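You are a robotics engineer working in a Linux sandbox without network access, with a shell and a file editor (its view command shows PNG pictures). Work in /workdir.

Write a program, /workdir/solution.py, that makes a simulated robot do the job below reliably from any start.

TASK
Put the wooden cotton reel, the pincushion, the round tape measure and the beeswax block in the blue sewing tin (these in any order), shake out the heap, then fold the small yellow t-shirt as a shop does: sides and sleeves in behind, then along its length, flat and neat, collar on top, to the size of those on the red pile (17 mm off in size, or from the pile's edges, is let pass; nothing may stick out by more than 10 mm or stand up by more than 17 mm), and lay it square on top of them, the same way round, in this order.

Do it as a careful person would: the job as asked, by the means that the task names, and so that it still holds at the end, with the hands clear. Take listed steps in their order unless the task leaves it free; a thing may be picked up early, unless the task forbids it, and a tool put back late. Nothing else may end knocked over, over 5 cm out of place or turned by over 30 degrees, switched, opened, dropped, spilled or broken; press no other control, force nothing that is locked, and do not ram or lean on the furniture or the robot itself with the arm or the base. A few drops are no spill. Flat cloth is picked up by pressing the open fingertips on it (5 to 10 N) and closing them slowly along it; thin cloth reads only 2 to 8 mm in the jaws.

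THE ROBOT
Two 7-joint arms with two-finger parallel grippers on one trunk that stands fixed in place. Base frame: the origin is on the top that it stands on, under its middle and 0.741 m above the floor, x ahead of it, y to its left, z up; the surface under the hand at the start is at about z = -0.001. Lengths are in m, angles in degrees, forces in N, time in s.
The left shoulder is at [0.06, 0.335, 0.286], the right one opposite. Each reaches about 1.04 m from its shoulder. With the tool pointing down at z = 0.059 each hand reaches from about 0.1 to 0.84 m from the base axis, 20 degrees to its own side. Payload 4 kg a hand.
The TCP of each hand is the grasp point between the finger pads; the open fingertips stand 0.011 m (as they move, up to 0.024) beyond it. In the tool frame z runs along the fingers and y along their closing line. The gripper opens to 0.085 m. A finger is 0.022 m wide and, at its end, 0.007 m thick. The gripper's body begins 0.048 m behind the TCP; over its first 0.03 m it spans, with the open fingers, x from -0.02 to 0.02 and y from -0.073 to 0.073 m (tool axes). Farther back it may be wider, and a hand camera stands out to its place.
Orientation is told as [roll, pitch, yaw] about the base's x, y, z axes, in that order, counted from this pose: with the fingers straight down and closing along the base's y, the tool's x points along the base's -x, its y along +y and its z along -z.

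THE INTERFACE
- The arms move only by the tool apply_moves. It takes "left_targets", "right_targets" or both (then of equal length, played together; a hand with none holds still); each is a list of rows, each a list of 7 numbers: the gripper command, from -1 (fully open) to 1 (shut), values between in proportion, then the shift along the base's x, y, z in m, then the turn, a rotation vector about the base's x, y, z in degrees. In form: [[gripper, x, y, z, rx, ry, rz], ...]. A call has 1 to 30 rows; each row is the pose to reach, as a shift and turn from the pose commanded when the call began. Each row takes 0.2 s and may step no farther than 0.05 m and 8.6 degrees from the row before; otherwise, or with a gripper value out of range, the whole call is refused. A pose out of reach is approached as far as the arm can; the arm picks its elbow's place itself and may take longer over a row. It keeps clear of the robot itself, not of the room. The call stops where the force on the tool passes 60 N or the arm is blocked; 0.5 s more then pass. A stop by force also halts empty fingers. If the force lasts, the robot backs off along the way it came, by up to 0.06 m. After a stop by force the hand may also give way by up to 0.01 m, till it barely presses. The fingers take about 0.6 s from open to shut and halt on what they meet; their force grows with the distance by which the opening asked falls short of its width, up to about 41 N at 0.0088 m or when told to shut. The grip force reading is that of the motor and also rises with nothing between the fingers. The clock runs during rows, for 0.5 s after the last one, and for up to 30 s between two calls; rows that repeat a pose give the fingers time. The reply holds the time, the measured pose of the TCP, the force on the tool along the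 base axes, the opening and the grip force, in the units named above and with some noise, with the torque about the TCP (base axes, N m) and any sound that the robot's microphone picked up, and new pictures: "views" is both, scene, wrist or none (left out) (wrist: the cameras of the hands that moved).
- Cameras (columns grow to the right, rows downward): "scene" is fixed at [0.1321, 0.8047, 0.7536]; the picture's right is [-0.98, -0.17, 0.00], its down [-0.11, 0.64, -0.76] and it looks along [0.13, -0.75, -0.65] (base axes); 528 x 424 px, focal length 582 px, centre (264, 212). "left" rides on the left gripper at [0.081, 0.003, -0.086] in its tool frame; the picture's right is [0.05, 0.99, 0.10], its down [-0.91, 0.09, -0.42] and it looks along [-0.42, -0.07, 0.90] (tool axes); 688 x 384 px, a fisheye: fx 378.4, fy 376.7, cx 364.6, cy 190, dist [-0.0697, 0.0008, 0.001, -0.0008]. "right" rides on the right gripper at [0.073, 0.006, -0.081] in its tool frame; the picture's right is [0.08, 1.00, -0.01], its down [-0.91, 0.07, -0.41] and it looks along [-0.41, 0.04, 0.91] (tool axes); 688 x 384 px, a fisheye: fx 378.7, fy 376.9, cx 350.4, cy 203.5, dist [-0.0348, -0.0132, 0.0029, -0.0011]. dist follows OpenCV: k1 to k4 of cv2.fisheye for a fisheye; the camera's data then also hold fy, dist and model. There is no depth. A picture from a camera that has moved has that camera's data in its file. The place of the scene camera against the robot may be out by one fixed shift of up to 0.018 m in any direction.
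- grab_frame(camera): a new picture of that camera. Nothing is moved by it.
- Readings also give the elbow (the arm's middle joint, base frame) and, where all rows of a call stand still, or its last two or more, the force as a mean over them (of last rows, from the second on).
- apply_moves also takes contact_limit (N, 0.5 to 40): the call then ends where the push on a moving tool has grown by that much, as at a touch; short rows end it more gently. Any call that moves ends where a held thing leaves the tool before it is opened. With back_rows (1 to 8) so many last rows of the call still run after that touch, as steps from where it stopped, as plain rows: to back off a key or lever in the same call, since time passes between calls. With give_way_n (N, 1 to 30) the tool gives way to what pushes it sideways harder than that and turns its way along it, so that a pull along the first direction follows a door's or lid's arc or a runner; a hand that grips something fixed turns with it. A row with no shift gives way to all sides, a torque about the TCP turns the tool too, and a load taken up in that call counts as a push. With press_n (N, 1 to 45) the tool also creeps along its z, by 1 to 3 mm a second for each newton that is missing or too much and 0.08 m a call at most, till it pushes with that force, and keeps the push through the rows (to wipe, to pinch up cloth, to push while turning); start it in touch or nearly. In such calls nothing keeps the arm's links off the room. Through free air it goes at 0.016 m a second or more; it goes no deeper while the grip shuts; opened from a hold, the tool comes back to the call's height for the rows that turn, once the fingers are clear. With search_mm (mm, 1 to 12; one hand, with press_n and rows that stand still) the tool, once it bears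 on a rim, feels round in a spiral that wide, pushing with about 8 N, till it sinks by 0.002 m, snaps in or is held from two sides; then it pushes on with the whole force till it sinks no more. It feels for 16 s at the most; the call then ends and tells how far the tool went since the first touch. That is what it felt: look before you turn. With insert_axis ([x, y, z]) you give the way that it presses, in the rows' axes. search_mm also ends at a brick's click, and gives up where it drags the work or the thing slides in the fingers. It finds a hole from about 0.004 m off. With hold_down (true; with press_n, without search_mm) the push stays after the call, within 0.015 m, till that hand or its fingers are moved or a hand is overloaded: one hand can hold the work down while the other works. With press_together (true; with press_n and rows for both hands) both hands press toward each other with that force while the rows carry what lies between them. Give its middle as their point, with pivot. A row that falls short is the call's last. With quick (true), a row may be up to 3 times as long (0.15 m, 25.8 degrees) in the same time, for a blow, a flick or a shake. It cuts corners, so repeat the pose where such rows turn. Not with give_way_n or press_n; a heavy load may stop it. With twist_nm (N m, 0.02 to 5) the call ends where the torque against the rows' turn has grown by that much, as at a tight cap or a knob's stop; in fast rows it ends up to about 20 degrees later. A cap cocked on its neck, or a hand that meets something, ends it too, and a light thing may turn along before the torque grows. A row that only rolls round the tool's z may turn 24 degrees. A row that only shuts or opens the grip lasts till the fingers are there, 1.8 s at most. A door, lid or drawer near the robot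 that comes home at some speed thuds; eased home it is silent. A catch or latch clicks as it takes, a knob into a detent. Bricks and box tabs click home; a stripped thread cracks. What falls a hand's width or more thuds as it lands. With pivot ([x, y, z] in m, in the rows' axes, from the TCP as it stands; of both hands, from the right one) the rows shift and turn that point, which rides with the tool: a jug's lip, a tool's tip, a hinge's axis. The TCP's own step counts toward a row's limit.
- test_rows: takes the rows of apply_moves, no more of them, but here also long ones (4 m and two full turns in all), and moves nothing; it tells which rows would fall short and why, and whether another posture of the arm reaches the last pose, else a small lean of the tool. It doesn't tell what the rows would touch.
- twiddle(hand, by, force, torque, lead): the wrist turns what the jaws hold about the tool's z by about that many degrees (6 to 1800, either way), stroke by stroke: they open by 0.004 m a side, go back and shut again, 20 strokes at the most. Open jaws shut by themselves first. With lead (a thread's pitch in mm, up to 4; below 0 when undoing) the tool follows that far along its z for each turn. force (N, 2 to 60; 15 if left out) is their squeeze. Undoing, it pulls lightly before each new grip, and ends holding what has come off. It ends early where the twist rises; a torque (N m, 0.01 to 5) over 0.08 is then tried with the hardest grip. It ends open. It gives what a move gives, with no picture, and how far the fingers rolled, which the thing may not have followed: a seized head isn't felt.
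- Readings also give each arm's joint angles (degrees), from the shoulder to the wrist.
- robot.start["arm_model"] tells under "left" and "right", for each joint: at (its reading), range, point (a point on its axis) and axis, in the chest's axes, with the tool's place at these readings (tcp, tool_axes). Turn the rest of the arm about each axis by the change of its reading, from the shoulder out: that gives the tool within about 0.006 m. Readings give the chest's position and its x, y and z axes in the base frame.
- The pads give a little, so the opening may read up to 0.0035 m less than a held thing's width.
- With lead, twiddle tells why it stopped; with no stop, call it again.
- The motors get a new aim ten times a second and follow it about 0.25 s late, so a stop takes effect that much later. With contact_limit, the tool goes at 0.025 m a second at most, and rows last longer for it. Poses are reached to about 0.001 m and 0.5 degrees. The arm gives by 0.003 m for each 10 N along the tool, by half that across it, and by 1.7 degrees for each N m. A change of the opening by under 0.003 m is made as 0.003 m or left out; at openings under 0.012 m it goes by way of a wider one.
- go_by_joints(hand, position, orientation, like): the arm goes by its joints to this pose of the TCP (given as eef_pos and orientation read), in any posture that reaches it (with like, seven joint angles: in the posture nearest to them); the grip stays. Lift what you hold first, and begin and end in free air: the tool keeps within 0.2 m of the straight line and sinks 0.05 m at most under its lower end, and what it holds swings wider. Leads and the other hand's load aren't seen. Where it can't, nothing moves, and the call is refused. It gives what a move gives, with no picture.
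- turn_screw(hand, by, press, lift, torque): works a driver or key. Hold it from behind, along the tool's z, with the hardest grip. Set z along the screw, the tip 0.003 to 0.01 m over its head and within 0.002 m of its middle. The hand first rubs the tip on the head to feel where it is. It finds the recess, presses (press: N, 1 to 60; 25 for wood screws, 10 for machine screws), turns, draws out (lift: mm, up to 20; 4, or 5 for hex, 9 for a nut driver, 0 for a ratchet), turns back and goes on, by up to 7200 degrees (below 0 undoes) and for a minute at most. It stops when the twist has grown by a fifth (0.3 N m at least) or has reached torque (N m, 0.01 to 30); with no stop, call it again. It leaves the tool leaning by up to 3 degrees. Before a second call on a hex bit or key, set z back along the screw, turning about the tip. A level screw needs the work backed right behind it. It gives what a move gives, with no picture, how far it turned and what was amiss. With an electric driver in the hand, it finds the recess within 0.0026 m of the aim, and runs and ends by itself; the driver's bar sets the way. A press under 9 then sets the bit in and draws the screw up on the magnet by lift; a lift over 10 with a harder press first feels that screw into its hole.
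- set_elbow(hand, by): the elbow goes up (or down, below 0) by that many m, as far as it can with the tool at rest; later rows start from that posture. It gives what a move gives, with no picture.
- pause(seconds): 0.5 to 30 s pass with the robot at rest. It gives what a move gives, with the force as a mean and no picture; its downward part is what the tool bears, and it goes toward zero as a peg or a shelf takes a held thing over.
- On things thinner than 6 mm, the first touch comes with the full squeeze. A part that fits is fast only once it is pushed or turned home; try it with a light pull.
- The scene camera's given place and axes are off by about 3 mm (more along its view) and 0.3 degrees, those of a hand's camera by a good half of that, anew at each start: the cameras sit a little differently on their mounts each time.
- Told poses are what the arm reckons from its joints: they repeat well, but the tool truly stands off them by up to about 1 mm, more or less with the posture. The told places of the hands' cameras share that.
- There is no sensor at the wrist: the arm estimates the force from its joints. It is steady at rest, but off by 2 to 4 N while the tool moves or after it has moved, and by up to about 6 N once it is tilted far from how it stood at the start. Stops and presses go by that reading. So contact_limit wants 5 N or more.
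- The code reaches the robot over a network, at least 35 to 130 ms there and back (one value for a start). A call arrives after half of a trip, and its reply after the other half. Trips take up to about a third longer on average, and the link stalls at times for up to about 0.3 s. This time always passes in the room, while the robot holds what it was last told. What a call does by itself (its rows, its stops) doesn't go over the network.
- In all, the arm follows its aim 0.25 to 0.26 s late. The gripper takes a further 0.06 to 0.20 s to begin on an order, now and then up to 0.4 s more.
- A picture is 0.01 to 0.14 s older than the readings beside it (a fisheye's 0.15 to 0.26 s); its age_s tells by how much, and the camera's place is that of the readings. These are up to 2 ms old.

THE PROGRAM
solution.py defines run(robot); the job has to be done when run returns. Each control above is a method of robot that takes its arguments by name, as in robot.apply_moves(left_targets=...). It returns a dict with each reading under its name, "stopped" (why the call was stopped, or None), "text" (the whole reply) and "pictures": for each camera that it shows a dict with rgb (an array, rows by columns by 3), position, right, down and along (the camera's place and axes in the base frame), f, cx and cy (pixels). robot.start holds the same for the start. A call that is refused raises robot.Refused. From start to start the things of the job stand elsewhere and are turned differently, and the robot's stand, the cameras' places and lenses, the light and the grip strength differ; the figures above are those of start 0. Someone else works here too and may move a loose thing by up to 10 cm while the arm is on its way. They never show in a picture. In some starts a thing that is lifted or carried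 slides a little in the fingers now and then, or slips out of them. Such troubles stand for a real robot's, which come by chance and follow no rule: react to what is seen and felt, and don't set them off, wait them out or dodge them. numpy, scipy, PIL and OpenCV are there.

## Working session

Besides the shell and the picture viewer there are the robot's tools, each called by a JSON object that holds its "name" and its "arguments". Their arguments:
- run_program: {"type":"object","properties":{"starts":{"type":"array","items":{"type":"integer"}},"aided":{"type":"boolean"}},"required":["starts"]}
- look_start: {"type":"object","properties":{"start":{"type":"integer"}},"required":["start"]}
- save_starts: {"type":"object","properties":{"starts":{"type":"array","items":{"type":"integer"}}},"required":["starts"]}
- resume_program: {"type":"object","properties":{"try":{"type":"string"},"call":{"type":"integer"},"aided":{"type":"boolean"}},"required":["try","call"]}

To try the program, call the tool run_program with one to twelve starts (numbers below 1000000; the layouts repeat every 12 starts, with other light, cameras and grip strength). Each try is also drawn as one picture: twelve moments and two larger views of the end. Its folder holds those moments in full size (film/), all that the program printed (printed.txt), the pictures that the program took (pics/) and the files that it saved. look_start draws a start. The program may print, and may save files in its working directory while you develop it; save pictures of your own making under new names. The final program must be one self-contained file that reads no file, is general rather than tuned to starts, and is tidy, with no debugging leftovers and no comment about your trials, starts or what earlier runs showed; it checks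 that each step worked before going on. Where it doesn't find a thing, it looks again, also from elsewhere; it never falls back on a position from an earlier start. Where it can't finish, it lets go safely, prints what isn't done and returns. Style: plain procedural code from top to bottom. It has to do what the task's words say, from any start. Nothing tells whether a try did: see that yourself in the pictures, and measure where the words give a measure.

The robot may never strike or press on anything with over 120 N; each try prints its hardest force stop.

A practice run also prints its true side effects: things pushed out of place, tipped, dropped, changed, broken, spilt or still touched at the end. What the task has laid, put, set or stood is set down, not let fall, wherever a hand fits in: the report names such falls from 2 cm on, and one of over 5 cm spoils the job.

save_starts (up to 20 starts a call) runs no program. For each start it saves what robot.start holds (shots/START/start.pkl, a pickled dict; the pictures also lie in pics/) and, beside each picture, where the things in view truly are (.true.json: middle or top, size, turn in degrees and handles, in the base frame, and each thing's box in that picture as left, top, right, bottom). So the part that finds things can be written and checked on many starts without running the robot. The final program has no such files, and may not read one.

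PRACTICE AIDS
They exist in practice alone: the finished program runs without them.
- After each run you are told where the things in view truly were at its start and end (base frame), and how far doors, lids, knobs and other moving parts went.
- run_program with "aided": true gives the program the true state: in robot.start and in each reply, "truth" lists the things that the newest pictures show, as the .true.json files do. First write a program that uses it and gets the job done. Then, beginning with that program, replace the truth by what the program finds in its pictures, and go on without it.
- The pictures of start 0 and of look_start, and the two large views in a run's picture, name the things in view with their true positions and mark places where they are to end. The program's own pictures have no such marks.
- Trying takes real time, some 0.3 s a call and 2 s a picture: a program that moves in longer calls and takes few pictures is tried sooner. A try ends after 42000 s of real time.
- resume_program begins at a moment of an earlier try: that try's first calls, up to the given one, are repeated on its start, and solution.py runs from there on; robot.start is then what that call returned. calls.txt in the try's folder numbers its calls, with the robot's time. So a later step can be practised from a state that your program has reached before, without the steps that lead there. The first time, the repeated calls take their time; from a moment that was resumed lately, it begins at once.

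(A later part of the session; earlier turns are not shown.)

```bash
cd /workdir && cat dev/b_vision.py dev/c_room.py dev/d_things.py
```

```text
# ---------------------------------------------------------------- pictures

CELL, REACH = 0.002, 0.4            # a pixel of a map of the table, and how far a map reaches from its middle


def project(picture, points):
    """Where points of the base frame lie in a hand camera's picture."""
    offset = np.asarray(points) - picture['position']
    x, y, z = offset @ picture['right'], offset @ picture['down'], offset @ picture['along']
    radius = np.hypot(x, y) + 1e-9
    angle = np.minimum(np.arctan2(radius, z), 1.35)
    scale = angle * np.polyval([*picture['dist'][::-1], 1], angle * angle) / radius
    return np.stack([picture['cx'] + picture['f'] * x * scale, picture['cy'] + picture['fy'] * y * scale], -1)


def rays(picture, pixels):
    """The directions in which a hand camera sees these pixels."""
    flat = (np.asarray(pixels, float) - [picture['cx'], picture['cy']]) / [picture['f'], picture['fy']]
    angle = length(flat)
    for _ in range(8):
        angle = length(flat) / np.polyval([*picture['dist'][::-1], 1], angle * angle)
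    across = unit(flat) @ np.array([picture['right'], picture['down']])
    return across * np.sin(angle)[..., None] + np.cos(angle)[..., None] * picture['along']


def on_level(picture, pixels, height):
    """Where these pixels lie if they are at this height above the table."""
    directions = rays(picture, pixels)
    return picture['position'] + directions * (st['table_z'] + height - picture['position'][2]) / np.minimum(directions[..., 2:], -0.01)


def robot_in(picture, hand):
    """The pixels that the robot's own parts hide."""
    hidden = np.zeros(picture['rgb'].shape[:2], np.uint8)
    tip, axes = pose(hand)
    half = jaw(hand) / 2
    for side in (-1, 1):
        finger = [(x, side * y, z) for x in (-0.014, 0.014) for y, z in
                  ((half - 0.002, 0.002), (half + 0.01, 0.002), (half - 0.002, -0.055), (half + 0.024, -0.05))]
        knuckle = [(x, side * y, z) for x in (-0.022, 0.022) for y, z in
                   ((half - 0.002, -0.04), (half + 0.022, -0.04), (0, -0.1), (half + 0.035, -0.1))]
        for part in (finger, knuckle):
            cv2.fillConvexPoly(hidden, cv2.convexHull(project(picture, tip + part @ axes.T).astype(np.int32)), 1)
    links = [arm_balls(hand, joints(hand))[:12], arm_balls(OTHER[hand], joints(OTHER[hand]))]
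    balls = np.vstack([MAST, *links, *((link[1:] + link[:-1]) / 2 for link in links)])
    sight = unit(balls[:, :3] - picture['position'])
    across = unit(np.cross(sight, [0.3, 0.5, 0.8]))
    rings = heading(np.arange(0, 360, 30))[:, :2] @ np.stack([across, np.cross(sight, across)], 1)
    for ring in project(picture, balls[:, None, :3] + rings * (balls[:, None, 3:] + 0.008))[sight @ picture['along'] > 0.2]:
        cv2.fillConvexPoly(hidden, ring.astype(np.int32), 1)
    return hidden > 0


def look(hand):
    """A new picture from a hand's camera."""
    picture = dict(st['robot'].grab_frame(camera=hand)['pictures'][hand])
    picture['hidden'] = robot_in(picture, hand)
    return picture


def colours(picture):
    return np.moveaxis(cv2.GaussianBlur(picture['rgb'].astype(np.float32), (0, 0), 0.8) + 1, -1, 0)


def yellowness(picture):
    red, green, blue = colours(picture)
    return (np.minimum(red, green) - blue) / (np.maximum(red, green) + 40)


def redness(picture):
    red, green, _ = colours(picture)
    return 4 * (red - green) / (red + green)


def greenness(picture):
    red, green, blue = colours(picture)
    return 2.5 * (green - (red + blue) / 2 - np.maximum(np.maximum(red, blue) - green, 0)) / green


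def blueness(picture):
    red, green, blue = colours(picture)
    return 3 * (blue - np.maximum(red, green)) / blue


def whiteness(picture):
    return colours(picture).min(0) / 100 - 0.8


def creaminess(picture):
    red, green, blue = colours(picture)
    return np.minimum(red, green) / 100 - 0.7 - np.maximum(blue - green, 0) / 50


def not_table(picture):
    return 3 * np.maximum.reduce([redness(picture), blueness(picture), 3 * yellowness(picture) - 0.4]) - 0.3


def grid(reach, cell):
    steps = cell * np.arange(-round(reach / cell), round(reach / cell) + 1)
    return np.stack(np.meshgrid(steps, steps, indexing='ij'), -1)


def sample(picture, values, points):
    """The values that a picture has at a grid of points, and how well it shows each of them."""
    pixels = project(picture, points).astype(np.float32)
    clear = cv2.distanceTransform(np.pad(~picture['hidden'][1:-1, 1:-1], 1).astype(np.uint8), cv2.DIST_L2, 3)
    steep = np.clip(unit(picture['position'] - points)[..., 2], 0, 1)
    weight = cv2.remap(np.clip((clear - 1) / 10, 0, 1), pixels, None, cv2.INTER_LINEAR) * steep ** 6
    return cv2.remap(values.astype(np.float32), pixels, None, cv2.INTER_LINEAR), weight


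def from_above(pictures, measure, frame, reach, height):
    """A map round a frame of what `measure` finds in the pictures, and where the map is known."""
    points = out_of(frame, grid(reach, CELL), height)
    values, weights = np.moveaxis([sample(picture, measure(picture), points) for picture in pictures], 1, 0)
    return (values * weights).sum(0) / (weights.sum(0) + 1e-9), weights.sum(0) > 1e-4


def read_cameras(start):
    """Each hand camera's data in its tool's frame, counted from the fingertips."""
    st['camera'] = {}
    for hand in HANDS:
        picture, (tip, axes) = start['pictures'][hand], pose(hand)
        st['camera'][hand] = dict(picture, position=(picture['position'] - tip) @ axes,
                                  **{key: picture[key] @ axes for key in ('right', 'down', 'along')})


def in_sight(hand, q, points):
    """For each posture, which points the camera would see above the fingers and past the other arm and the mast."""
    camera, (tip, axes, _, _) = st['camera'][hand], kinematics(hand, q)
    pixels = project(camera, (points - tip[:, None]) @ axes)
    lowest = project(camera, [0.014, 0, 0])[1] - 6
    framed = (pixels > 8).all(-1) & (pixels < [camera['rgb'].shape[1] - 8, lowest]).all(-1)
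    eye = (tip + axes @ camera['position'])[:, None]
    balls = np.vstack([MAST, arm_balls(OTHER[hand], joints(OTHER[hand])), arm_balls(hand, joints(hand))[:5]])
    to_balls, sight = balls[:, :3] - eye, points - eye
    along = np.clip(unit(sight) @ np.swapaxes(to_balls, 1, 2), 0, length(sight)[..., None])
    return framed & ((to_balls ** 2).sum(-1)[:, None] - along ** 2 > (balls[:, 3] + 0.012) ** 2).all(-1), sight


def view(points, heights=(0.42, 0.52, 0.6), most=2, enough=0.98):
    """Pictures by the empty hands that together show these points from above."""
    pictures, wanted = [], np.ones(len(points), bool)
    while len(pictures) < most and wanted.mean() > 1 - enough:
        middle, choices = points[wanted].mean(0), []
        aside = np.vstack([np.zeros(3), *(far * heading(np.arange(0, 360, 45)) for far in (0.1, 0.22))])
        eyes = np.array([at(middle + shift, height) for shift in aside for height in heights for _ in range(12)])
        for hand in (hand for hand in HANDS if not holds(hand)):
            camera, other = st['camera'][hand], arm_balls(OTHER[hand], joints(OTHER[hand]))
            axes = np.tile([tool(facing) for facing in st['table'][2] + np.arange(0, 360, 30)], (len(eyes) // 12, 1, 1))
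            swing = np.cross(axes @ rays(camera, [camera['cx'], 0.68 * camera['cy']]), unit(middle - eyes))
            axes = turn(unit(swing) * np.degrees(np.arcsin(length(swing)))[:, None]) @ axes
            q, there = postures(hand, eyes - axes @ camera['position'], axes, 0)
            cost = strain(hand, q, there, other) + np.abs(q - joints(hand)).max(1) / 60
            q, cost = np.vstack([joints(hand), q[cost < BARRED]]), np.r_[-1, cost[cost < BARRED]]
            seen, sight = in_sight(hand, q, points)
            cost += 40 * (1 - seen * np.abs(unit(sight)[..., 2]))[:, wanted].mean(1) + 10 * length(sight).mean(1)
            for i in np.argsort(cost)[:24]:
                direct = is_free(hand, joint_line(joints(hand), q[i]), other, (0, 0)).all()
                choices.append((cost[i] - 6 * direct, hand, q[i], seen[i]))
        for _, hand, q, seen in sorted(choices, key=lambda choice: choice[0]):
            if pictures and not (seen & wanted).any():
                return pictures
            if go_to_posture(hand, q):
                break
        pictures.append(look(hand))
        wanted &= ~in_sight(hand, joints(hand)[None], points)[0][0]
    return pictures


def disc(radius):
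    return cv2.getStructuringElement(cv2.MORPH_ELLIPSE, (2 * radius + 1, 2 * radius + 1))


def outline_of(mask):
    """The outline of a map's largest blob, anticlockwise from above, in the map's frame; None if there is none."""
    contours, _ = cv2.findContours(mask.astype(np.uint8), cv2.RETR_EXTERNAL, cv2.CHAIN_APPROX_NONE)
    if not contours:
        return None
    return (max(contours, key=cv2.contourArea)[:, 0, ::-1] - (len(mask) - 1) / 2) * CELL


def area(outline):
    return cv2.contourArea(outline.astype(np.float32))


def filled(outline, reach=REACH):
    mask = np.zeros((int(2 * reach / CELL + 1.5),) * 2, np.uint8)
    return cv2.fillPoly(mask, [np.round((np.asarray(outline)[:, ::-1] + reach) / CELL).astype(np.int32)], 1) > 0


def overlap(first, second):
    """The share that two outlines have in common."""
    first, second = filled(first), filled(second)
    return (first & second).sum() / max((first | second).sum(), 1)


# ---------------------------------------------------------------- finding things

BOARD = (0.29, 0.19, 0.011)         # sizes: length, width, height
TIN, TIN_FLOOR, TIN_FULL = (0.17, 0.14, 0.035), 0.004, 0.046
PILE = (0.223, 0.184, 0.042)
BASKET = (0.3, 0.23, 0.085)
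SIZES = {'pincushion': (0.048, 0.048, 0.04), 'tape measure': (0.05, 0.05, 0.018),
         'reel': (0.032, 0.032, 0.042), 'beeswax': (0.045, 0.028, 0.02)}

# How each thing looks from above: length, width, corner radius and height of its outline, and its colour.
LOOKS = {'board': (0.285, 0.185, 0, 0.011, not_table),
         'tin': (0.167, 0.137, 0.012, 0.033, blueness), 'pile': (0.206, 0.178, 0.012, 0.038, redness),
         'basket': (0.296, 0.226, 0.025, 0.075, not_table), 'pincushion': (0.048, 0.048, 0.024, 0.024, greenness),
         'tape measure': (0.05, 0.05, 0.025, 0.018, whiteness), 'reel': (0.032, 0.032, 0.016, 0.042, creaminess),
         'beeswax': (0.045, 0.028, 0.002, 0.02, creaminess)}
SURE = 0.72                         # the least score of a match that is believed


def level(points):
    """The height of the highest surface under some places: the table's, the board's or the pile's."""
    return max(size[2] * float(np.min(beside(st[name], size, points)) < 0) for name, size in (('board', BOARD), ('pile', PILE)))


def free_room(points, but=None):
    """How far places on the table lie from its edges, the robot's feet and what stands on it."""
    along, out = np.moveaxis(into(st['table'], points), -1, 0)
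    gaps = [along, out, TABLE[0] - along, TABLE[1] - out, length(points[..., :2]) - 0.05]
    gaps += [length(points[..., :2] - shoulder(hand)[:2]) - 0.055 for hand in HANDS]
    return np.min(gaps + [beside(*box, points) for name, box in st['boxes'].items() if name != but], 0)


def edge_directions(image, faint):
    """Cosine and sine of twice the direction of the edges in a map, fading where they are faint."""
    x, y = np.gradient(image, axis=(0, 1))
    return np.dstack([(x * x - y * y).sum(2), 2 * (x * y).sum(2)]) / ((x * x + y * y).sum(2, keepdims=True) + faint ** 2)


def template(name, yaw, cell):
    long, wide, corner, _, _ = LOOKS[name]
    out = (beside(np.array([0, 0, yaw]), (long - 2 * corner, wide - 2 * corner), grid(np.hypot(long, wide) / 2 + 2 * cell, cell)) - corner) / cell
    rim, inside, round_it = np.exp(-2 * out ** 2), out < 0, (out > 0) & (out < 0.1 * wide / cell)
    return np.dstack([edge_directions(out[..., None], 0.1) * rim[..., None] / rim.sum(),
                      0.6 * inside / inside.sum() - 0.4 * round_it / round_it.sum()]).astype(np.float32)


def find(pictures, name, near, reach, base=0.0, but=()):
    """The best match for a thing within reach of a place and outside some boxes: its frame and how good it is."""
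    long, wide, corner, height, colour = LOOKS[name]
    frame, cell = np.r_[near[:2], 0], max(long / 24, 0.002)
    yaws = np.arange(0, 180, 5.0) if 2 * corner < long else np.zeros(1)
    while True:
        half = np.hypot(long, wide) / 2 + 2 * cell
        points, total, weights = out_of(frame, grid(half + reach, cell), base + height), 0, 1e-4
        for picture in pictures:
            layers = np.dstack([np.log(picture['rgb'] + 40.0), np.clip(colour(picture), 0, 1)])
            values, weight = sample(picture, cv2.GaussianBlur(layers, (0, 0), np.clip(350 * cell, 1, 5)), points)
            weight = cv2.erode(weight, disc(1))[..., None]
            total, weights = total + weight * np.dstack([edge_directions(values[..., :3], 0.03 + 6 * min(cell, 0.01)), values[..., 3]]), weights + weight
        total[beside(shifted(st['table'], TABLE[0] / 2, TABLE[1] / 2), TABLE, points) > 0.02] = 0
        for box in but:
            total[beside(*box, points) < 0] = 0
        scores = np.array([cv2.matchTemplate((total / weights).astype(np.float32), template(name, yaw, cell), cv2.TM_CCORR) for yaw in yaws])
        k, *spot = np.unravel_index(scores.argmax(), scores.shape)
        frame = np.r_[out_of(frame, (np.array(spot) - (len(scores[k]) - 1) / 2) * cell)[:2], frame[2] + yaws[k]]
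        if cell < max(0.0011, long / 160):
            return frame, scores.max()
        reach, cell = 1.5 * cell, cell / 2.6
        yaws = np.degrees(2 * cell / long) * np.arange(-4, 5) if len(yaws) > 1 else yaws


def find_table(pictures):
    """The table's frame, in the corner of the two walls, from the edges of its green top."""
    rims = [np.zeros((0, 2))]
    for picture in pictures:
        red, green, blue = colours(picture)
        top = cv2.morphologyEx(((green > 1.13 * red) & (green > 1.08 * blue) & (green > 40)).astype(np.uint8), cv2.MORPH_OPEN, disc(2))
        contours, _ = cv2.findContours(top, cv2.RETR_EXTERNAL, cv2.CHAIN_APPROX_NONE)
        rims += [on_level(picture, contour[:, 0], 0)[:, :2] for contour in contours if cv2.contourArea(contour) > 3000]
    rim = np.vstack(rims)
    if len(rim) < 300:
        raise Failed('the table is not to be seen')
    angles = np.arange(-60, 60, 0.25)
    ahead = rim @ heading(angles)[:, :2].T
    at_wall = np.abs(ahead - np.percentile(ahead, 98, axis=0)) < 0.006
    best = at_wall.sum(0).argmax()
    left = heading(angles[best] + 90)
    right_wall = min(np.percentile(rim @ left[:2], 0.5) - 0.008, shoulder('right') @ left - 0.1)
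    corner = (np.median(ahead[at_wall[:, best], best]) + 0.008) * heading(angles[best]) + right_wall * left
    st['table'] = np.r_[corner[:2], angles[best] + 90]


def find_furnishings(pictures):
    """Find the board with the tin, the pile and the baskets; False if one of them is in doubt."""
    middle = out_of(st['table'], np.array(TABLE) / 2)
    st['tin'], tin = find(pictures, 'tin', middle, 0.7, BOARD[2])
    st['board'], board = find(pictures, 'board', st['tin'], 0.15)
    st['pile'], pile = find(pictures, 'pile', middle, 0.7, but=[(st['board'], BOARD)])
    st['boxes'], scores = {'pile': (st['pile'], PILE)}, [tin, board, pile]
    for name in ('one basket', 'other basket'):
        frame, score = find(pictures, 'basket', middle, 0.7, but=[(st['board'], BOARD), *st['boxes'].values()])
        st['boxes'][name] = (frame, BASKET)
        scores.append(score)
    return min(scores) > SURE


def feel_table():
    """Find the table's height by resting the fingertips on a bare place."""
    spots = patch(st['table'], (0.2, 0.14), (1.25, 0.38))
    off_board = beside(st['board'], BOARD, spots)
    spots = spots[np.argsort(lack(np.minimum(free_room(spots), off_board), 0.07, 0.03) + off_board)[:4]]
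    best = cheapest([plan({hand: [(spot + up * UP, upright(hand), slack) for up, slack in ((0.15, 25), (0.07, 8), (0, 0))]}, True)
                     for spot in spots for hand in HANDS])
    begin(best)
    (hand, (above, _, (spot, axes))), = best['path'].items()
    move({hand: [(spot + 0.016 * UP, axes, 0.02)]})
    for _ in range(8):
        before = pose(hand)[0][2]
        command('apply_moves', **{hand + '_targets': [[grip_value(0.02), 0, 0, 0, 0, 0, 0]] * 12}, press_n=7)
        if before - pose(hand)[0][2] < 0.002:
            st['table_z'] = pose(hand)[0][2]
            mind_lamp(st['table_z'])
            return move({hand: [above]})
    raise Failed('the table is not to be felt')


def survey():
    start = st['robot'].start
    pictures = [dict(start['pictures'][hand], hidden=robot_in(start['pictures'][hand], hand)) for hand in HANDS]
    find_table(pictures)
    mind_lamp(st['table_z'] - 0.007)
    for parts in (2, 4):
        for low, high in itertools.pairwise(np.linspace(0.05, TABLE[0] - 0.05, parts + 1)):
            points = patch(st['table'], (low, 0.1), (high, 0.68), 0.04)
            pictures += view(points, heights=(0.45, 0.55, 0.62), most=2, enough=0.88)
            find_table(pictures)
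        if find_furnishings(pictures):
            return feel_table()
    raise Failed('the tin, the pile or a basket is not to be seen')


# ---------------------------------------------------------------- the tin and the small things

SLOTS = {'pincushion': (-0.031, 0.031), 'tape measure': (-0.03, -0.031), 'reel': (0.037, 0.033), 'beeswax': (0.037, -0.03)}


def in_tin(frame):
    return beside(st['tin'], TIN, frame) < -0.01


def locate(pictures, name, near, reach, but=()):
    """The frame of a thing that stands on the table, on the board or in the tin; None if it is not seen."""
    frame, score = find(pictures, name, near, reach, level(near), but)
    frame, score = find(pictures, name, frame, 0.012, level(frame) + (TIN_FLOOR if name != 'tin' and in_tin(frame) else 0), but)
    return frame if score > SURE else None


def place_tin(pictures, near, reach):
    """Note where the pictures show the tin; False if they don't."""
    frame = locate(pictures, 'tin', near, reach)
    if frame is not None:
        st['tin'] = np.r_[frame[:2], st['tin'][2] + wrap(frame[2] - st['tin'][2], 180)]
    return frame is not None


def see_tin(near):
    """Look at the tin, searching more widely if need be, and give the pictures."""
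    for reach, heights in ((0.14, (0.36, 0.42)), (0.3, (0.45, 0.55)), (0.6, (0.55, 0.62))):
        pictures = view(patch(near, (-reach, -0.8 * reach), (reach, 0.8 * reach), 0.02), heights, enough=0.9)
        if place_tin(pictures, near, reach + 0.06):
            return pictures
    raise Failed('the tin is not to be seen')


def see_things():
    """Find the board, the tin and the four small things anew."""
    pictures, st['things'] = see_tin(st['board']), {}
    frame, score = find(pictures, 'board', st['board'], 0.11)
    if score > SURE:
        st['board'] = frame
    for reach in (0.24, 0.3, 0.5):
        for name in (name for name in SIZES if name not in st['things']):
            frame = locate(pictures, name, st['board'], reach, [(frame, SIZES[other]) for other, frame in st['things'].items()])
            if frame is not None:
                st['things'][name] = frame
        if len(st['things']) == len(SIZES):
            return
        pictures = view(patch(st['board'], (-reach, -reach), (reach, reach), 0.02), (0.45, 0.55), most=3)
    raise Failed('not to be seen: ' + ', '.join(name for name in SIZES if name not in st['things']))


def finger_room(name, closing, gap):
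    """How near the open fingers come to the tin and to the other things."""
    fingers = out_of(np.r_[st['things'][name][:2], closing], [(x * (gap / 2 + 0.006), y) for x in (-1, 1) for y in (-0.007, 0.007)])
    gaps = [beside(st['tin'], TIN, fingers) - 0.003]
    gaps += [length(fingers[:, :2] - frame[:2]) - SIZES[other][0] / 2 for other, frame in st['things'].items() if other != name]
    return np.min(gaps) - 0.007


def plan_lift(start, end, closings, lift):
    """A plan to go down to one place and over to another, with the closing line's bearing at each."""
    first, second = (tool(closing + 90) for closing in closings)
    top = max(start[2], end[2]) + lift
    path = [(start + 0.145 * UP, first, 16), (start + 0.06 * UP, first, 8), (start, first, 0), (np.r_[start[:2], top], first, 0),
            (np.r_[end[:2], top], second, 0), (end, second, 0)]
    return cheapest([plan_either_way({hand: path}, st['gap'][hand]) for hand in HANDS])


def take_over(best, gap, least):
    """Grip, carry and set down as planned, unless the jaws hold less than `least`."""
    begin(best)
    (hand, path), = best['path'].items()
    if move({hand: [(*path[1], gap)]}) and move({hand: [path[2]]}, contact_limit=10):
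        move({hand: [(None, None, 0.0)]})
        if jaw(hand) > least and move({hand: path[3:-1]}, pace=0.02) and jaw(hand) > least:
            move({hand: path[-1:]}, contact_limit=8)
    move({hand: [(None, None, gap)]})
    carry({hand: [(pose(hand)[0] + up * UP, upright(hand), slack) for up, slack in ((0.06, 8), (0.14, 25))]})


def choose_grip(name, misses):
    """The closing line's bearing and the opening that leave the fingers most room; another one after each miss."""
    yaw, (long, wide, _) = st['things'][name][2], SIZES[name]
    grips = [(yaw + 90, wide + 0.014), (yaw, long + 0.012)]
    if long == wide:
        grips = [(st['tin'][2] + angle, wide + 0.014) for angle in sorted(range(-75, 91, 15), key=abs)]
    return sorted(grips, key=lambda grip: -min(finger_room(name, *grip), 0.008))[misses % len(grips)]


def plan_into_tin(name, closing):
    frame, high = st['things'][name], SIZES[name][2]
    slots = out_of(st['tin'], np.array([(1, 1), (1, -1), (-1, 1), (-1, -1)]) * SLOTS[name], level(st['tin']) + TIN_FLOOR)
    slot = max(slots, key=lambda slot: min([0.055] + [length(slot[:2] - other[:2]) for other in st['things'].values() if in_tin(other)]))
    above = (0.002 if high < 0.03 else 0.006) * UP
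    return plan_lift(at(frame, level(frame)) + above, slot + above, (closing, closing + wrap(st['tin'][2] - closing, 180)), 0.048)


def put_in_tin(name, closing, gap):
    """Go above a thing, see whether it is still there, and carry it to a free quarter of the tin."""
    best = plan_into_tin(name, closing)
    begin(best)
    frame = locate([look(*best['path'])], name, st['things'][name], 0.012)
    if frame is not None:
        st['things'][name] = frame
        take_over(plan_into_tin(name, closing), gap, 0.01)


def fill_tin():
    tried = []
    for _ in range(16):
        see_things()
        outside = [name for name in SIZES if not in_tin(st['things'][name])]
        if not outside:
            return
        name = min(outside, key=tried.count)
        put_in_tin(name, *choose_grip(name, tried.count(name)))
        tried.append(name)
    raise Failed('not in the tin: ' + ', '.join(outside))


def plan_tin(start, goal):
    """A plan to carry the tin by one of its short walls."""
    walls = [[out_of(frame, (end * (TIN[0] / 2 + 0.001), 0), level(frame) + 0.011) for frame in (start, goal)] for end in (1, -1)]
    return cheapest([plan_lift(*wall, (start[2], goal[2]), 0.018) for wall in walls])


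def move_tin(goal):
    st['boxes'].pop('tin', None)
    for _ in range(5):
        best = plan_tin(st['tin'], goal)
        begin(best)
        if place_tin([look(*best['path'])], st['tin'], 0.015):
            take_over(plan_tin(st['tin'], goal), 0.024, -1)
            see_tin(goal)
        else:
            see_tin(st['tin'])
        if length(st['tin'][:2] - goal[:2]) < 0.015 and abs(st['tin'][2] - goal[2]) < 10:
            st['boxes']['tin'] = (st['tin'], (*TIN[:2], level(st['tin']) + TIN_FULL))
            return
    raise Failed('the tin does not get to its place')
```

```bash
cd /workdir && cat dev/z_dev.py dev/z_exp.py dev/off.py dev/embed.py dev/ed.py dev/l.sh dev/sum.sh; ls runs | tail -30
```

```text
# ======== development harness
import builtins, pickle, time, traceback
np.set_printoptions(precision=3, suppress=True, linewidth=200)
DEV = dict(n=0, shots=[], log=[], t0=time.time(), cpu=time.process_time())
def log(*a):
    with open('out.txt', 'a') as f: builtins.print(*a, file=f)
def keep():
    DEV.setdefault('states', {})[DEV['n']] = pickle.dumps({k: v for k, v in st.items() if k not in ('robot', 'now', 'arm')})
def command(name, **arguments):
    t = time.time(); t0 = st['now']['t']; cpu = time.process_time() - DEV['cpu']
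    r = st['now'] = getattr(st['robot'], name)(**arguments)
    DEV['n'] += 1; DEV['cpu'] = time.process_time()
    hands = [h for h in HANDS if h + '_targets' in arguments or arguments.get('hand') == h]
    s = f"[{DEV['n']}] {name[:5]} {time.time()-t:.0f}s t {r['t']} +{r['t']-t0:.1f}" + (f' cpu {cpu:.1f}' if cpu > 0.5 else '')
    for h in hands: s += f" | {h[0]} {pose(h)[0]} lean {np.degrees(np.arccos(min(1,-pose(h)[1][2,2]))):.0f} gap {r[h+'_finger_gap']} F {r[h+'_ft_force']} q {[round(x) for x in r[h+'_joint angles']]}"
    log(s)
    for l in r['text'].split('\n'):
        if l and not l.startswith(('t:', 'left_', 'right_', 'chest', 'left joints allow', 'right joints allow', 'truth', 'hardest', 'stops so')): log('    !!', l[:200])
    return r
def snap(*cams, tag=''):
    for c in cams:
        r = st['robot'].grab_frame(camera=c)
        DEV['n'] += 1
        DEV['shots'].append(dict(r['pictures'][c], cam=c, tag=tag, call=DEV['n'], truth=r.get('truth'), gap=dict(st['gap']), reading={k: v for k, v in st['now'].items() if k not in ('pictures', 'text', 'truth')}))
        tr = [x for x in r.get('truth') or [] if 'yellow' in x['name']]
        if tr: DEV['shirt'] = tr[0]
        log(f"[{DEV['n']}] snap#{len(DEV['shots'])-1} {c} {tag}", *[f"top {x['top_z']} open {x['lies_open']} own {x['own_corners']} neck {x['neck']}" for x in tr[:1] if c == cams[-1]])
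    return DEV['shots'][-1]
def look(hand):
    p = snap(hand); p['hidden'] = robot_in(p, hand); return p
_view = view
def view(points, *args, **options):
    ps = _view(points, *args, **options)
    for p in ps: p.update(group=DEV['n'], mid=points.mean(0), level=max(0.008, points[0, 2] - st['table_z']))
    return ps
def dev_finish():
    pickle.dump(DEV['shots'], open('shots.pkl', 'wb'))
    pickle.dump({k: v for k, v in st.items() if k not in ('robot', 'now')}, open('st.pkl', 'wb'))
    log('real total', round(time.time() - DEV['t0']))
def run(robot):
    st.update(robot=robot, now=robot.start, boxes={})
    st['gap'] = {h: (0.0 if jaw(h) < 0.02 else jaw(h)) for h in HANDS}
    read_arms(robot.start if 'arm_model' in robot.start else ARM0)
    read_cameras(robot.start if robot.start['t'] == 0 else {'pictures': {h: snap(h) for h in HANDS}})
    try: main()
    except Exception: log(traceback.format_exc())
    finally: dev_finish()
def why(best):
    for hand, q in best['q'].items():
        b = arm_balls(hand, q); o = arm_balls(OTHER[hand], best['q'][OTHER[hand]]) if OTHER[hand] in best['q'] else arm_balls(OTHER[hand], joints(OTHER[hand]))[:5]
        miss = length(kinematics(hand, q)[0] - [p for p, _ in best['path'][hand]])
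        for k, (s, g, og, jr) in enumerate(zip(strain(hand, q, miss < 0.002, o), room_gap(b), ball_gap(b, o), joint_room(hand, q))):
            if s > 8: log(f'why {hand[0]}{k}/{len(q)} s {s:.0f} room {g:.3f} other {og:.3f} joint {jr:.0f} miss {miss[k]:.3f}', q[k].round().astype(int), best['path'][hand][k][0])
def layout(i, zt):
    global A
    st.update(table=np.array(LAY[i][0]), table_z=zt); A = st['table'][2] - 90
    st['boxes'] = {k.replace('folded red t-shirt', 'pile'): (np.array(f), s) for k, (f, s) in LAY[i][1].items() if k not in ('mending board', 'blue sewing tin')}
    st['board'] = np.array(LAY[i][1]['mending board'][0]); st['tin'] = np.array(LAY[i][1]['blue sewing tin'][0]) + [0, 0, 90]
def T(u, v, h=0): return out_of(st['table'], (u, v), h)
def go(hand, p, axes, slack=0):
    begin(plan({hand: [(p, axes, slack)]}, True))
def own(i):
    s = DEV['shirt']; return np.array((s['own_corners'] + [s['neck']])[i])
def true_things(frame=None):
    st.setdefault('things', {})
    for p in view(patch(st['board'], (-0.15, -0.1), (0.15, 0.1), 0.02) if frame is None else patch(frame, (-0.1, -0.1), (0.1, 0.1), 0.02), heights=(0.33, 0.42), most=1):
        for t in p['truth']:
            for name in SIZES:
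                if name in t['name']: st['things'][name] = np.r_[t['centre'][:2], t['yaw']]
            if t['name'] == 'blue sewing tin': st['tin'] = np.r_[t['centre'][:2], t['yaw'] + 90]
            if t['name'] == 'mending board': st['board'] = np.r_[t['centre'][:2], t['yaw']]
def observe(target, balls):
    eyes = np.array([T(u, v, h) for u in np.arange(0.3, 0.8, 0.05) for v in np.arange(0.2, 0.8, 0.05) for h in (0.15, 0.22, 0.3)])
    d = target - eyes
    axes = np.array([tool(bearing(x), np.degrees(np.arccos(-unit(x)[2])) + 12, bearing(x)) for x in d])
    q, there = postures('right', eyes, axes, 0)
    cost = strain('right', q, there, balls) + 20 * np.abs(length(d) - 0.3) + BARRED * (ball_gap(arm_balls('right', q)[:, 6:], balls) < 0.04)
    cost += np.abs(q - joints('right')).max(1) / 40
    for i in np.argsort(cost)[:12]:
        if go_to_posture('right', q[i]): log('cost observer', cost[i], into(st['table'], eyes[i])); break
def measure(pile, hand='left', top=0.06):
    ps = view(patch(pile, (-0.16, -0.15), (0.16, 0.15), top), heights=(0.42, 0.5), most=1); hand = ps[0]['cam']
    tip, axes = pose(hand)
    for k in (1, 0):
        ways = [plan({hand: [(*pose(hand), 0), (tip + d * unit(axes[:, k] * [1, 1, 0]), axes, 0)]}) for d in (0.08, -0.08)]
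        move({hand: cheapest(ways)['path'][hand][1:]}, rest=1); ps.append(look(hand))
    for p in ps: p.update(group=-DEV['n'], mid=at(pile), level=top)
    return ps
print = log
def traced(name, show=lambda r: ''):
    f = globals()[name]
    def g(*a, **k):
        r = f(*a, **k); log('##', name, 'call', DEV['n'], show(r)); keep(); return r
    globals()[name] = g
_begin = begin
def begin(best):
    if best['cost'] > 40: log('cost', round(best['cost']), traceback.extract_stack()[-4].name); why(best)
    try: _begin(best)
    except Failed: log('goal', {h: (q[0], best['path'][h][0][0]) for h, q in best['q'].items()}, [joints(h) for h in HANDS]); raise
_overlap = overlap
def overlap(a, b): r = _overlap(a, b); log('## overlap', round(r, 2)); return r
def finish_measure():
    with contextlib.suppress(Exception): measure(st['pile'])
"""offline access to the solution's functions"""
import sys,pickle,glob,os,json
from PIL import Image
for _f in ('a_motion','b_vision','c_room','d_things','e_cloth','f_pile','g_job','y_params'):
    if os.path.exists(f'/workdir/dev/{_f}.py'): exec(compile(open(f'/workdir/dev/{_f}.py').read(),f'/workdir/dev/{_f}.py','exec'))
np.set_printoptions(precision=3,suppress=True,linewidth=200)
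_s=pickle.load(open('/workdir/shots/0/start.pkl','rb')); read_arms(_s)
def folder(r): return sorted(glob.glob('/workdir/runs/'+r.replace('.','_start')) or glob.glob(f'/workdir/runs/{r}*'))[-1]
def load(r):
    d=folder(r); s=pickle.load(open(d+'/st.pkl','rb')); s.pop('arm',None); s['boxes'].pop('tin',None); st.update(s)
    sh=pickle.load(open(d+'/shots.pkl','rb'))
    for p in sh:
        if p['cam']!='scene' and 'hidden' not in p:
            use(p); p['hidden']=robot_in(p,p['cam'])
    return sh
def use(p):
    st['now']=p['reading']; st['gap']=p.get('gap') or {h:jaw(h) for h in HANDS}
def tiles(ims,cols=None,names=None):
    ims=[np.ascontiguousarray(i if i.ndim==3 else np.dstack([i]*3)).astype(np.uint8) for i in ims]
    for i,n in zip(ims,names or []): cv2.putText(i,str(n),(3,14),0,0.45,(255,255,255),1)
    cols=cols or min(len(ims),max(1,1600//ims[0].shape[1]))
    while len(ims)%cols: ims.append(0*ims[0])
    Image.fromarray(np.vstack([np.hstack(ims[k:k+cols]) for k in range(0,len(ims),cols)])).save('/workdir/pics/a.png')
def rgb_map(ps,frame,reach,h):
    return np.dstack([from_above(ps,lambda p:p['rgb'][...,i],frame,reach,h)[0] for i in range(3)]).astype(np.uint8)
def cloth_at(sh,call,frame,h=0.004,back=6):
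    ps=[p for p in sh if call-back<=p['call']<=call]; use(ps[-1]); st['cloth'],known=cloth_map(ps,frame,h); return outline_of(st['cloth'])
_src=open('/workdir/dev/z_dev.py').read(); exec(_src[_src.index('def why'):]); log=print
import re
def groups_of(r):
    sh=load(r); groups=[]; cur=[]
    for l in open(folder(r)+'/out.txt'):
        if ' apply ' in l or l.startswith('## see_pile'): cur=[]
        m=re.search(r'snap#(\d+)',l)
        if m: cur.append(sh[int(m[1])])
        if l.startswith('## see_cloth') and cur: groups.append(cur); cur=[]
    return groups
def shirt(ps): return [x for p in ps for x in p['truth'] or [] if 'yellow' in x['name']][0]
def T(u,v,h=0): return out_of(st['table'],(u,v),h)
"""embed.py RUN.START: python text that restores st"""
import pickle,sys,glob,numpy as np
s=pickle.load(open('/workdir/runs/'+sys.argv[1].replace('.','_start')+'/st.pkl','rb'))
s={k:s[k] for k in ('table','table_z','boxes','pile','board','tin','place','across')}
print('def restore():\n    from numpy import array\n    st.update('+repr(s).replace('\n',' ')+"); st['boxes']['pile'] = (st['pile'], PILE)")
def sub(f,a,b):
    f='/workdir/dev/'+f+'.py'; s=open(f).read(); assert a in s,(f,a); open(f,'w').write(s.replace(a,b))
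def cut(f,a,b,new):
    f='/workdir/dev/'+f+'.py'; s=open(f).read(); i=s.index(a); j=s.index(b,i) if b else len(s); open(f,'w').write(s[:i]+new+s[j:])
#!/bin/bash
# l.sh run.start from to
awk -v a=$2 -v b=$3 '/^\[/{n=substr($1,2)+0} n>=a&&n<=b' runs/${1%%.*}_start${1##*.}/out.txt | grep -vE "snap|go_by|^why" | sed -E 's/ q \[[^]]*\]//g; s/ apply [0-9]+s t [0-9.]+//; s/ +/ /g; s/lean //g' | cut -c1-170
#!/bin/bash
for d in $(ls -d runs/$1_start* | sort -V); do f=$d/out.txt; echo -n "${d##*start}: "; grep -E "^## variant" $f | sed 's/.*} //' | tr '\n' ' ';  grep -E "^## survey" $f | sed 's/.*float64(//; s/\(.......\).*/\1/' | tr '\n' ' '; grep -E "^cost|^[A-Za-z.]*Error|Failed:|Starting|line .* in |^## overlap|^real" $f | sed 's/|.*//; s/ *File.*py", line [0-9]* *, in//; s/## overlap/ov/; s/Starting again with the shirt/AGAIN/' | grep -vE "^ (run|main|job|g)$" | tr '\n' ';' | cut -c1-${2:-330}; done
032_start2
032_start28
032_start31
032_start4
032_start5
032_start6
032_start7
032_start9
033_start0
033_start8
034_start7
035_start7
036_start7
038_start103
038_start107
038_start115
038_start19
038_start55
039_start0
039_start1
039_start11
039_start16
039_start19
039_start2
039_start3
039_start4
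039_start5
039_start6
039_start7
039_start9
```

```bash
cd /workdir && cat dev/plot.py dev/pk.py dev/sc.py dev/res.py; cat dev/fake.py
```

```text
exec(open('/workdir/dev/off.py').read())
def draw(S=270):
    im=np.full((int(.8*S)+1,int(1.45*S)+1,3),60,np.uint8)
    px=lambda p:((into(st['table'],p)*[-1,1]+[1.45,0])*S).astype(np.int32)
    box=lambda f,s,c:cv2.polylines(im,[px(out_of(f,np.array([(1,1),(-1,1),(-1,-1),(1,-1)])*s[:2]/2))],1,c)
    for f in st.get('route',[])[::6]: box(f,PILE,(150,150,0))
    for k,(f,s) in st['boxes'].items(): box(f,s,(90,140,255) if k=='tin' else (255,255,255))
    box(st['board'],BOARD,(200,80,120)); box(st['pile'],PILE,(255,0,0))
    if 'place' in st: box(st['place'],(.41,.36),(255,255,0))
    for p in (shoulder('left'),shoulder('right'),np.zeros(3)): cv2.circle(im,tuple(px(p).tolist()),int(.055*S),(255,255,255),-1)
    return np.pad(im,((2,2),(2,2),(0,0)))
if __name__=='__main__':
    ims=[]
    for f in sys.argv[1:]: st.pop('route',0); st.update(pickle.load(open(f,'rb'))); ims.append(draw())
    tiles(ims,names=[f[-12:] for f in sys.argv[1:]])
"""pk.py RUN.START...: packet against the true top slab after each move"""
exec(open('/workdir/dev/off.py').read())
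for r in sys.argv[1:]:
    gs=groups_of(r); s=''
    for ps in gs:
        if ps[0].get('level',0)<0.04: continue
        red=sorted([t for p in ps for t in p['truth'] or [] if 'red t' in t['name']],key=lambda t:t['centre'][2])
        f=st['pile'].copy()
        if red: t=red[-1]; f=np.r_[t['centre'][:2],f[2]+wrap(t['yaw']+90-f[2],180)]
        use(ps[-1]); st['cloth'],_=cloth_map(ps,f,ps[0]['level']); o=outline_of(st['cloth']); p,oo=packet_of(f,o)
        s+=f"\n  c{ps[-1]['call']} off {(into(f,p)*1000).round().astype(int)} {p[2]-f[2]:.1f} size {(np.ptp(oo,axis=0)*1000).round().astype(int)} edges {((np.r_[o.max(0),-o.min(0)]-np.tile(PILE[:2],2)/2)*1000).round().astype(int)}"
        if red: s+=f" slab {(into(st['pile'],f)*1000).round().astype(int)} {f[2]-st['pile'][2]:.0f} low {(into(f,red[0]['centre'])*1000).round().astype(int)} {wrap(red[0]['yaw']-t['yaw'],180):.0f}"
        with contextlib.suppress(IndexError): s+=f" top {(shirt(ps)['top_z']-st['table_z']-0.042)*1000:.0f}"
    print(r,s)
"""sc.py reach scale cN run.start[:i,j] : maps at each see_cloth"""
exec(open('/workdir/dev/off.py').read())
import re
reach,scale=float(sys.argv[1]),float(sys.argv[2]); ims=[];names=[];cols=None; dflt=''
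for a in sys.argv[3:]:
    if a.startswith('c'): cols=int(a[1:]); continue
    if a.startswith(':'): dflt=a[1:]; continue
    r,_,ix=a.partition(':'); ix=ix or dflt; sh=load(r); groups=[]; cur=[]
    for l in open(folder(r)+'/out.txt'):
        if ' apply ' in l or l.startswith('## see_pile'): cur=[]
        m=re.search(r'snap#(\d+)',l)
        if m: cur.append(sh[int(m[1])])
        if l.startswith('## see_cloth') and cur: groups.append(cur); cur=[]
    for i in ([int(x) for x in ix.split(',')] if ix else range(len(groups))):
        if i>=len(groups) or -i>len(groups): ims.append(None); names.append(''); continue
        ps=groups[i]; lv=ps[0].get('level',0.008); fr=st['pile'].copy() if lv>0.04 else st['place'].copy()
        o=outline_of(cv2.morphologyEx((from_above(ps,yellowness,fr,0.5,lv)[0]>0.25).astype(np.uint8),cv2.MORPH_OPEN,disc(5)))
        if o is not None and lv<0.04: fr[:2]=out_of(fr,(o.min(0)+o.max(0))/2)[:2]
        CELL=0.002/scale; im=np.ascontiguousarray(rgb_map(ps,fr,reach,lv)[::-1,::-1]); n=len(im); px=lambda p:((reach-into(fr,p)[:,::-1])/CELL).astype(np.int32)
        for k in np.arange(0,2*reach,0.05): cv2.line(im,(int(k/CELL),n-6),(int(k/CELL),n),(255,255,255),1)
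        if lv>0.04: cv2.polylines(im,[px(out_of(fr,CORNERS))],1,(255,255,255))
        for t in [x for p in ps for x in p['truth'] or [] if 'yellow' in x['name']][:1]:
            for c in px(t['own_corners']+[t['neck']]): cv2.circle(im,tuple(c.tolist()),2,(255,0,0),-1)
            cv2.putText(im,f"{t['top_z']-st['table_z']-0.042*(lv>0.04):.3f} {t['lies_open']}",(3,n-10),0,0.4,(255,255,255),1)
        CELL=0.002; ims.append(im); names.append(f'{r}:{i} c{ps[-1]["call"]}')
z=0*next(i for i in ims if i is not None)
tiles([z if i is None else i for i in ims],cols,names)
"""res.py RUN...: observer pictures, top view with the pile's edges, and stereo height map"""
exec(open('/workdir/dev/off.py').read())
ims=[];names=[]
def stereo(ms,pile,lo=0.036):
    global CELL
    CELL=0.00125; hs=lo+np.arange(0,0.074,0.002); cost=[]; rgbs=[]
    for h in hs:
        m=[rgb_map([p],pile,0.16,h).astype(np.float32) for p in ms]; rgbs.append((m[0]+m[1])/2)
        g=[np.log(x+20) for x in m]; g=[cv2.GaussianBlur(x,(0,0),0.7)-cv2.GaussianBlur(x,(0,0),4) for x in g]
        B=lambda x:cv2.GaussianBlur(x.sum(2),(0,0),4)
        cost.append(sum(B(a*b)/np.sqrt(B(a**2)*B(b**2)+1e-12) for a,b in itertools.combinations(g,2)))
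    k=ndimage.gaussian_filter(np.array(cost),(0.5,1.6,1.6)).argmax(0); H=hs[k]-lo-0.006
    im=rgb_map(ms,pile,0.16,lo+0.02)
    y=yellowness({'rgb':im})>0.22; o=outline_of(y); y=filled(o,0.16)
    hm=np.ascontiguousarray(cv2.applyColorMap(np.clip(H/0.05*255,0,255).astype(np.uint8),cv2.COLORMAP_JET)[...,::-1]*y[...,None])
    for a in (im,hm): cv2.rectangle(a,(128-76,128-92),(128+76,128+92),(255,255,255),1)
    CELL=0.002
    return im[::-1,::-1],hm[::-1,::-1],o,np.percentile(H[cv2.erode(y.astype(np.uint8),disc(8))>0],[50,90,99.7])
if __name__=='__main__':
  for r in sys.argv[1:]:
    sh=load(r); pile=st['pile'].copy()
    ms=[p for p in sh if (p.get('group') or 0)<0]
    for k in range(0,len(ms),3):
        im,hm,o,H=stereo(ms[k:k+3],pile)
        print(r,'extent',o.min(0),o.max(0),'H med/90/max',H,[round(t['top_z']-st['table_z']-0.042,3) for t in ms[k]['truth'] or [] if 'yellow' in t['name']])
        ims+=[im,hm]; names+=[r,'']
  tiles(ims,6,names)
"""kinematic dry run: fake.py start [run folder with shots.pkl for the truth]"""
import sys,pickle,os,json,numpy as np
from scipy.spatial.transform import Rotation
G={'DRY':True}
exec(compile(open('/workdir/solution.py').read(),'/workdir/solution.py','exec'),G)
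class Robot:
    class Refused(Exception): pass
    def __init__(s,n,reading=None,truth=None):
        s.start=pickle.load(open(f'/workdir/shots/{n}/start.pkl','rb'))
        if reading: s.start.update(reading)
        s.r=dict(s.start); s.truth=truth or json.load(open(f'/workdir/shots/{n}/pics/000_scene.true.json'))['things']
    def out(s,h,q,dt=0):
        p,R,_,_=G['kinematics'](h,q); p=p-G['TIP']*R[:,2]; s.r=dict(s.r); s.r.update({h+'_eef_pos':p.round(4).tolist(),h+'_orientation':Rotation.from_matrix(R@G['tool'](180).T).as_euler('xyz',degrees=True).tolist(),h+'_joint angles':list(q),'text':'','t':round(s.r['t']+dt,1)}); return s.r
    def go_by_joints(s,hand,position,orientation,like): return s.out(hand,np.array(like),4)
    def apply_moves(s,**kw):
        for h in G['HANDS']:
            if h+'_targets' in kw:
                q=np.array(s.r[h+'_joint angles']); p,R,_,_=G['kinematics'](h,q); p=p-G['TIP']*R[:,2]; n=len(kw[h+'_targets']); assert n<=30
                last=np.zeros(7); k=3 if kw.get('quick') else 1
                for row in kw[h+'_targets']:
                    assert np.linalg.norm(np.array(row[1:4])-last[1:4])<=0.05*k; last=np.array(row)
                    A=Rotation.from_rotvec(row[4:],degrees=True).as_matrix()@R; q=G['settle'](h,q,p+row[1:4]+G['TIP']*A[:,2],A)[0]
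                s.out(h,q); s.r[h+'_finger_gap']=round(max(0.003,(1-row[0])/2*0.085),4)
        s.r['t']=round(s.r['t']+0.2*n+0.7,1)
        return s.r
    def pause(s,seconds): return s.r
    def grab_frame(s,camera): return dict(pictures=s.start['pictures'],truth=s.truth)
if __name__=='__main__':
    reading=truth=None
    if len(sys.argv)>2:
        sh=pickle.load(open(f'/workdir/runs/{sys.argv[2]}/shots.pkl','rb'))[int(sys.argv[3])]; reading,truth=sh['reading'],sh['truth']
    D='/tmp/dry'+sys.argv[1]; os.makedirs(D,exist_ok=True); os.chdir(D); open('out.txt','w').close()
    G['DRY']=True
    G['run'](Robot(int(sys.argv[1]),reading,truth)); print(open('out.txt').read().splitlines()[-2][:150])
```

```bash
cd /workdir && python3 dev/plot.py $(for i in 0 1 2 3 4 5 6 7 8 9 10 11; do echo /tmp/dry$i/st.pkl; done) && python3 dev/pk.py 039.0 039.2 039.3 039.4 039.5 039.6 039.7 039.11
```

```text
039.0 
  c168 off [120  -4] 4.6 size [208 180] edges [ 114   -4 -130    6] slab [-41  12] -2 low [19 -5] -1 top 31
039.2 
  c176 off [110 -13] -9.0 size [222 195] edges [ 110   -6 -104   28] slab [ 2 -1] 1 low [ 20 -11] 0 top 32
  c185 off [47 -2] -4.2 size [220 210] edges [ 44   6 -46  18] slab [2 0] 1 low [ 20 -12] 0 top 37
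  c193 off [46  2] -1.7 size [227 218] edges [ 46  16 -41  18] slab [2 0] 1 low [ 20 -12] 0 top 40
  c201 off [44  3] 0.4 size [232 220] edges [ 46  20 -38  16] slab [1 0] 1 low [ 21 -12] 0 top 41
  c209 off [24  3] -2.3 size [244 212] edges [ 33  14 -11  16] slab [1 0] 1 low [ 21 -12] 0 top 39
  c217 off [37  2] 0.4 size [228 214] edges [ 36  14 -32  16] slab [1 0] 1 low [ 21 -12] 0 top 44
  c225 off [27  1] -3.5 size [243 211] edges [ 36  16 -18  14] slab [1 0] 1 low [0 0] 0 top 39
  c235 off [32  3] 1.1 size [218 218] edges [ 27  22 -32  10] slab [1 0] 1 low [0 0] 0 top 45
  c243 off [33  0] -3.1 size [238 218] edges [ 40  20 -25  16] slab [1 0] 1 low [0 0] 0 top 41
039.3 
  c178 off [ 71 -11] -20.7 size [208 186] edges [ 72   6 -64  36] slab [ 4 -3] -0 low [10 -1] -1 top 39
  c187 off [47 -3] -6.9 size [227 191] edges [ 53   0 -44  18] slab [ 3 -3] -0 low [11 -1] -1 top 38
  c196 off [42 -2] -5.3 size [232 190] edges [ 50   0 -36  12] slab [-2 -3] 1 low [11  0] -1 top 39
  c205 off [34  1] -3.8 size [227 189] edges [ 38   4 -32   8] slab [-2 -3] 1 low [11  0] -1 top 40
  c214 off [26  2] -5.7 size [241 192] edges [ 36   4 -18   6] slab [-2 -3] 1 low [11  0] -1 top 42
039.4 
  c173 off [ 67 -12] 0.3 size [220 182] edges [ 63 -10 -66   8] slab [-1  1] -0 low [28  1] -3 top 36
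  c182 off [ 48 -11] -1.8 size [221 183] edges [ 40 -10 -44   6] slab [-2  0] -0 low [28  2] -3 top 41
  c190 off [47 -6] -2.5 size [222 189] edges [ 40  -4 -44   8] slab [-2  0] -0 low [28  2] -3 top 41
  c199 off [36 -2] -1.7 size [213 193] edges [ 27   4 -38   4] slab [-2  0] -0 low [28  2] -3 top 49
  c208 off [23  2] 0.2 size [218 200] edges [ 19  14 -24   2] slab [-2  0] -0 low [28  2] -3 top 48
  c217 off [21  3] -0.3 size [228 202] edges [ 21  14 -16   4] slab [-2  0] -0 low [28  2] -3 top 50
  c227 off [19  2] -2.7 size [228 206] edges [ 21  14 -16   6] slab [-2  0] -0 low [28  2] -3 top 51
  c237 off [19  1] -11.8 size [239 213] edges [21 22 -7  4] slab [-2  0] -0 low [28  2] -3 top 51
039.5 
  c158 off [ 57 -10] 2.4 size [215 181] edges [ 53 -10 -60  10] slab [3 3] -1 low [ 25 -11] 1 top 38
  c165 off [37 -5] -1.0 size [223 181] edges [ 34  -6 -36   6] slab [3 3] -1 low [ 25 -11] 1 top 38
  c171 off [35 -6] -0.6 size [223 184] edges [ 33  -6 -34   8] slab [3 3] -1 low [ 25 -11] 1 top 38
  c177 off [36 -6] -0.7 size [225 181] edges [ 34  -8 -34   6] slab [3 3] -1 low [ 25 -11] 1 top 38
  c183 off [36 -5] -0.8 size [223 182] edges [ 34  -6 -36   6] slab [3 3] -1 low [ 25 -11] 1 top 38
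  c190 off [24 -4] -0.5 size [218 194] edges [ 19   4 -24   6] slab [3 3] -1 low [ 25 -11] 1 top 39
  c197 off [29 -8] 1.3 size [228 202] edges [ 31   6 -25  12] slab [2 3] -1 low [ 26 -10] 1 top 39
  c204 off [22 -6] 0.8 size [223 204] edges [ 21   8 -20  12] slab [2 3] -1 low [ 26 -10] 1 top 40
  c211 off [19 -7] 0.4 size [222 202] edges [ 16   6 -18  12] slab [2 3] -1 low [ 26 -10] 1 top 43
  c218 off [19 -6] 0.5 size [222 202] edges [ 16   6 -18  12] slab [2 3] -1 low [ 26 -10] 1 top 42
039.6 
  c159 off [ 23 -29] -32.5 size [224 186] edges [33  6  3 60] slab [ 8 -1] -5 low [5 0] -2 top 36
  c166 off [  3 -24] -18.6 size [223 196] edges [12  4  7 56] slab [5 0] -2 low [6 0] -2 top 38
  c173 off [  1 -18] -14.5 size [227 190] edges [-6  0  7 46] slab [5 0] -2 low [6 0] -2 top 42
  c180 off [  0 -16] -10.9 size [229 191] edges [-11  -4   7  36] slab [5 0] -2 low [6 0] -2 top 43
  c187 off [ -1 -14] -8.8 size [230 193] edges [-13  -4   5  30] slab [5 0] -2 low [6 0] -2 top 43
  c194 off [ -3 -14] -7.6 size [228 194] edges [-16  -6   5  28] slab [5 0] -2 low [6 0] -2 top 44
  c201 off [ -1 -14] -6.8 size [227 193] edges [-16  -6   5  28] slab [5 0] -2 low [6 0] -2 top 46
  c208 off [ -2 -14] -6.8 size [227 193] edges [-16  -6   3  28] slab [5 0] -2 low [6 0] -2 top 46
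  c215 off [ -6 -14] -4.2 size [226 194] edges [-13  -6   8  24] slab [5 0] -2 low [6 0] -2 top 46
  c224 off [ -5 -13] -4.5 size [228 195] edges [-11  -6   8  22] slab [5 0] -2 low [6 0] -2 top 46
039.7 
  c191 off [ 59 -26] -30.0 size [230 210] edges [ 61  14 -34  52] slab [ 1 -3] -1 low [5 0] -1 top 34
  c205 off [ 32 -14] -16.9 size [216 192] edges [ 44  12 -25  28] slab [ 1 -3] -1 low [0 0] 0 top 34
  c214 off [24 -9] -7.7 size [220 196] edges [ 29   6 -27  20] slab [ 1 -3] -1 low [0 0] 0 top 34
  c223 off [ 8 -3] -1.5 size [226 201] edges [ 8  6 -7 10] slab [ 1 -3] -1 low [0 0] 0 top 34
  c232 off [ 5 -2] -1.1 size [225 201] edges [ 5  6 -4 10] slab [ 1 -3] -1 low [0 0] 0 top 34
039.11 
  c182 off [ 58 -40] 3.2 size [219 257] edges [ 44  -8 -46  82] slab [0 3] 1 low [13 -8] -3 top 35
  c371 off [ 58 -44] -7.9 size [222 251] edges [ 42 -14 -50  82] slab [-2  7] -0 low [12 -9] -3 top 34
```

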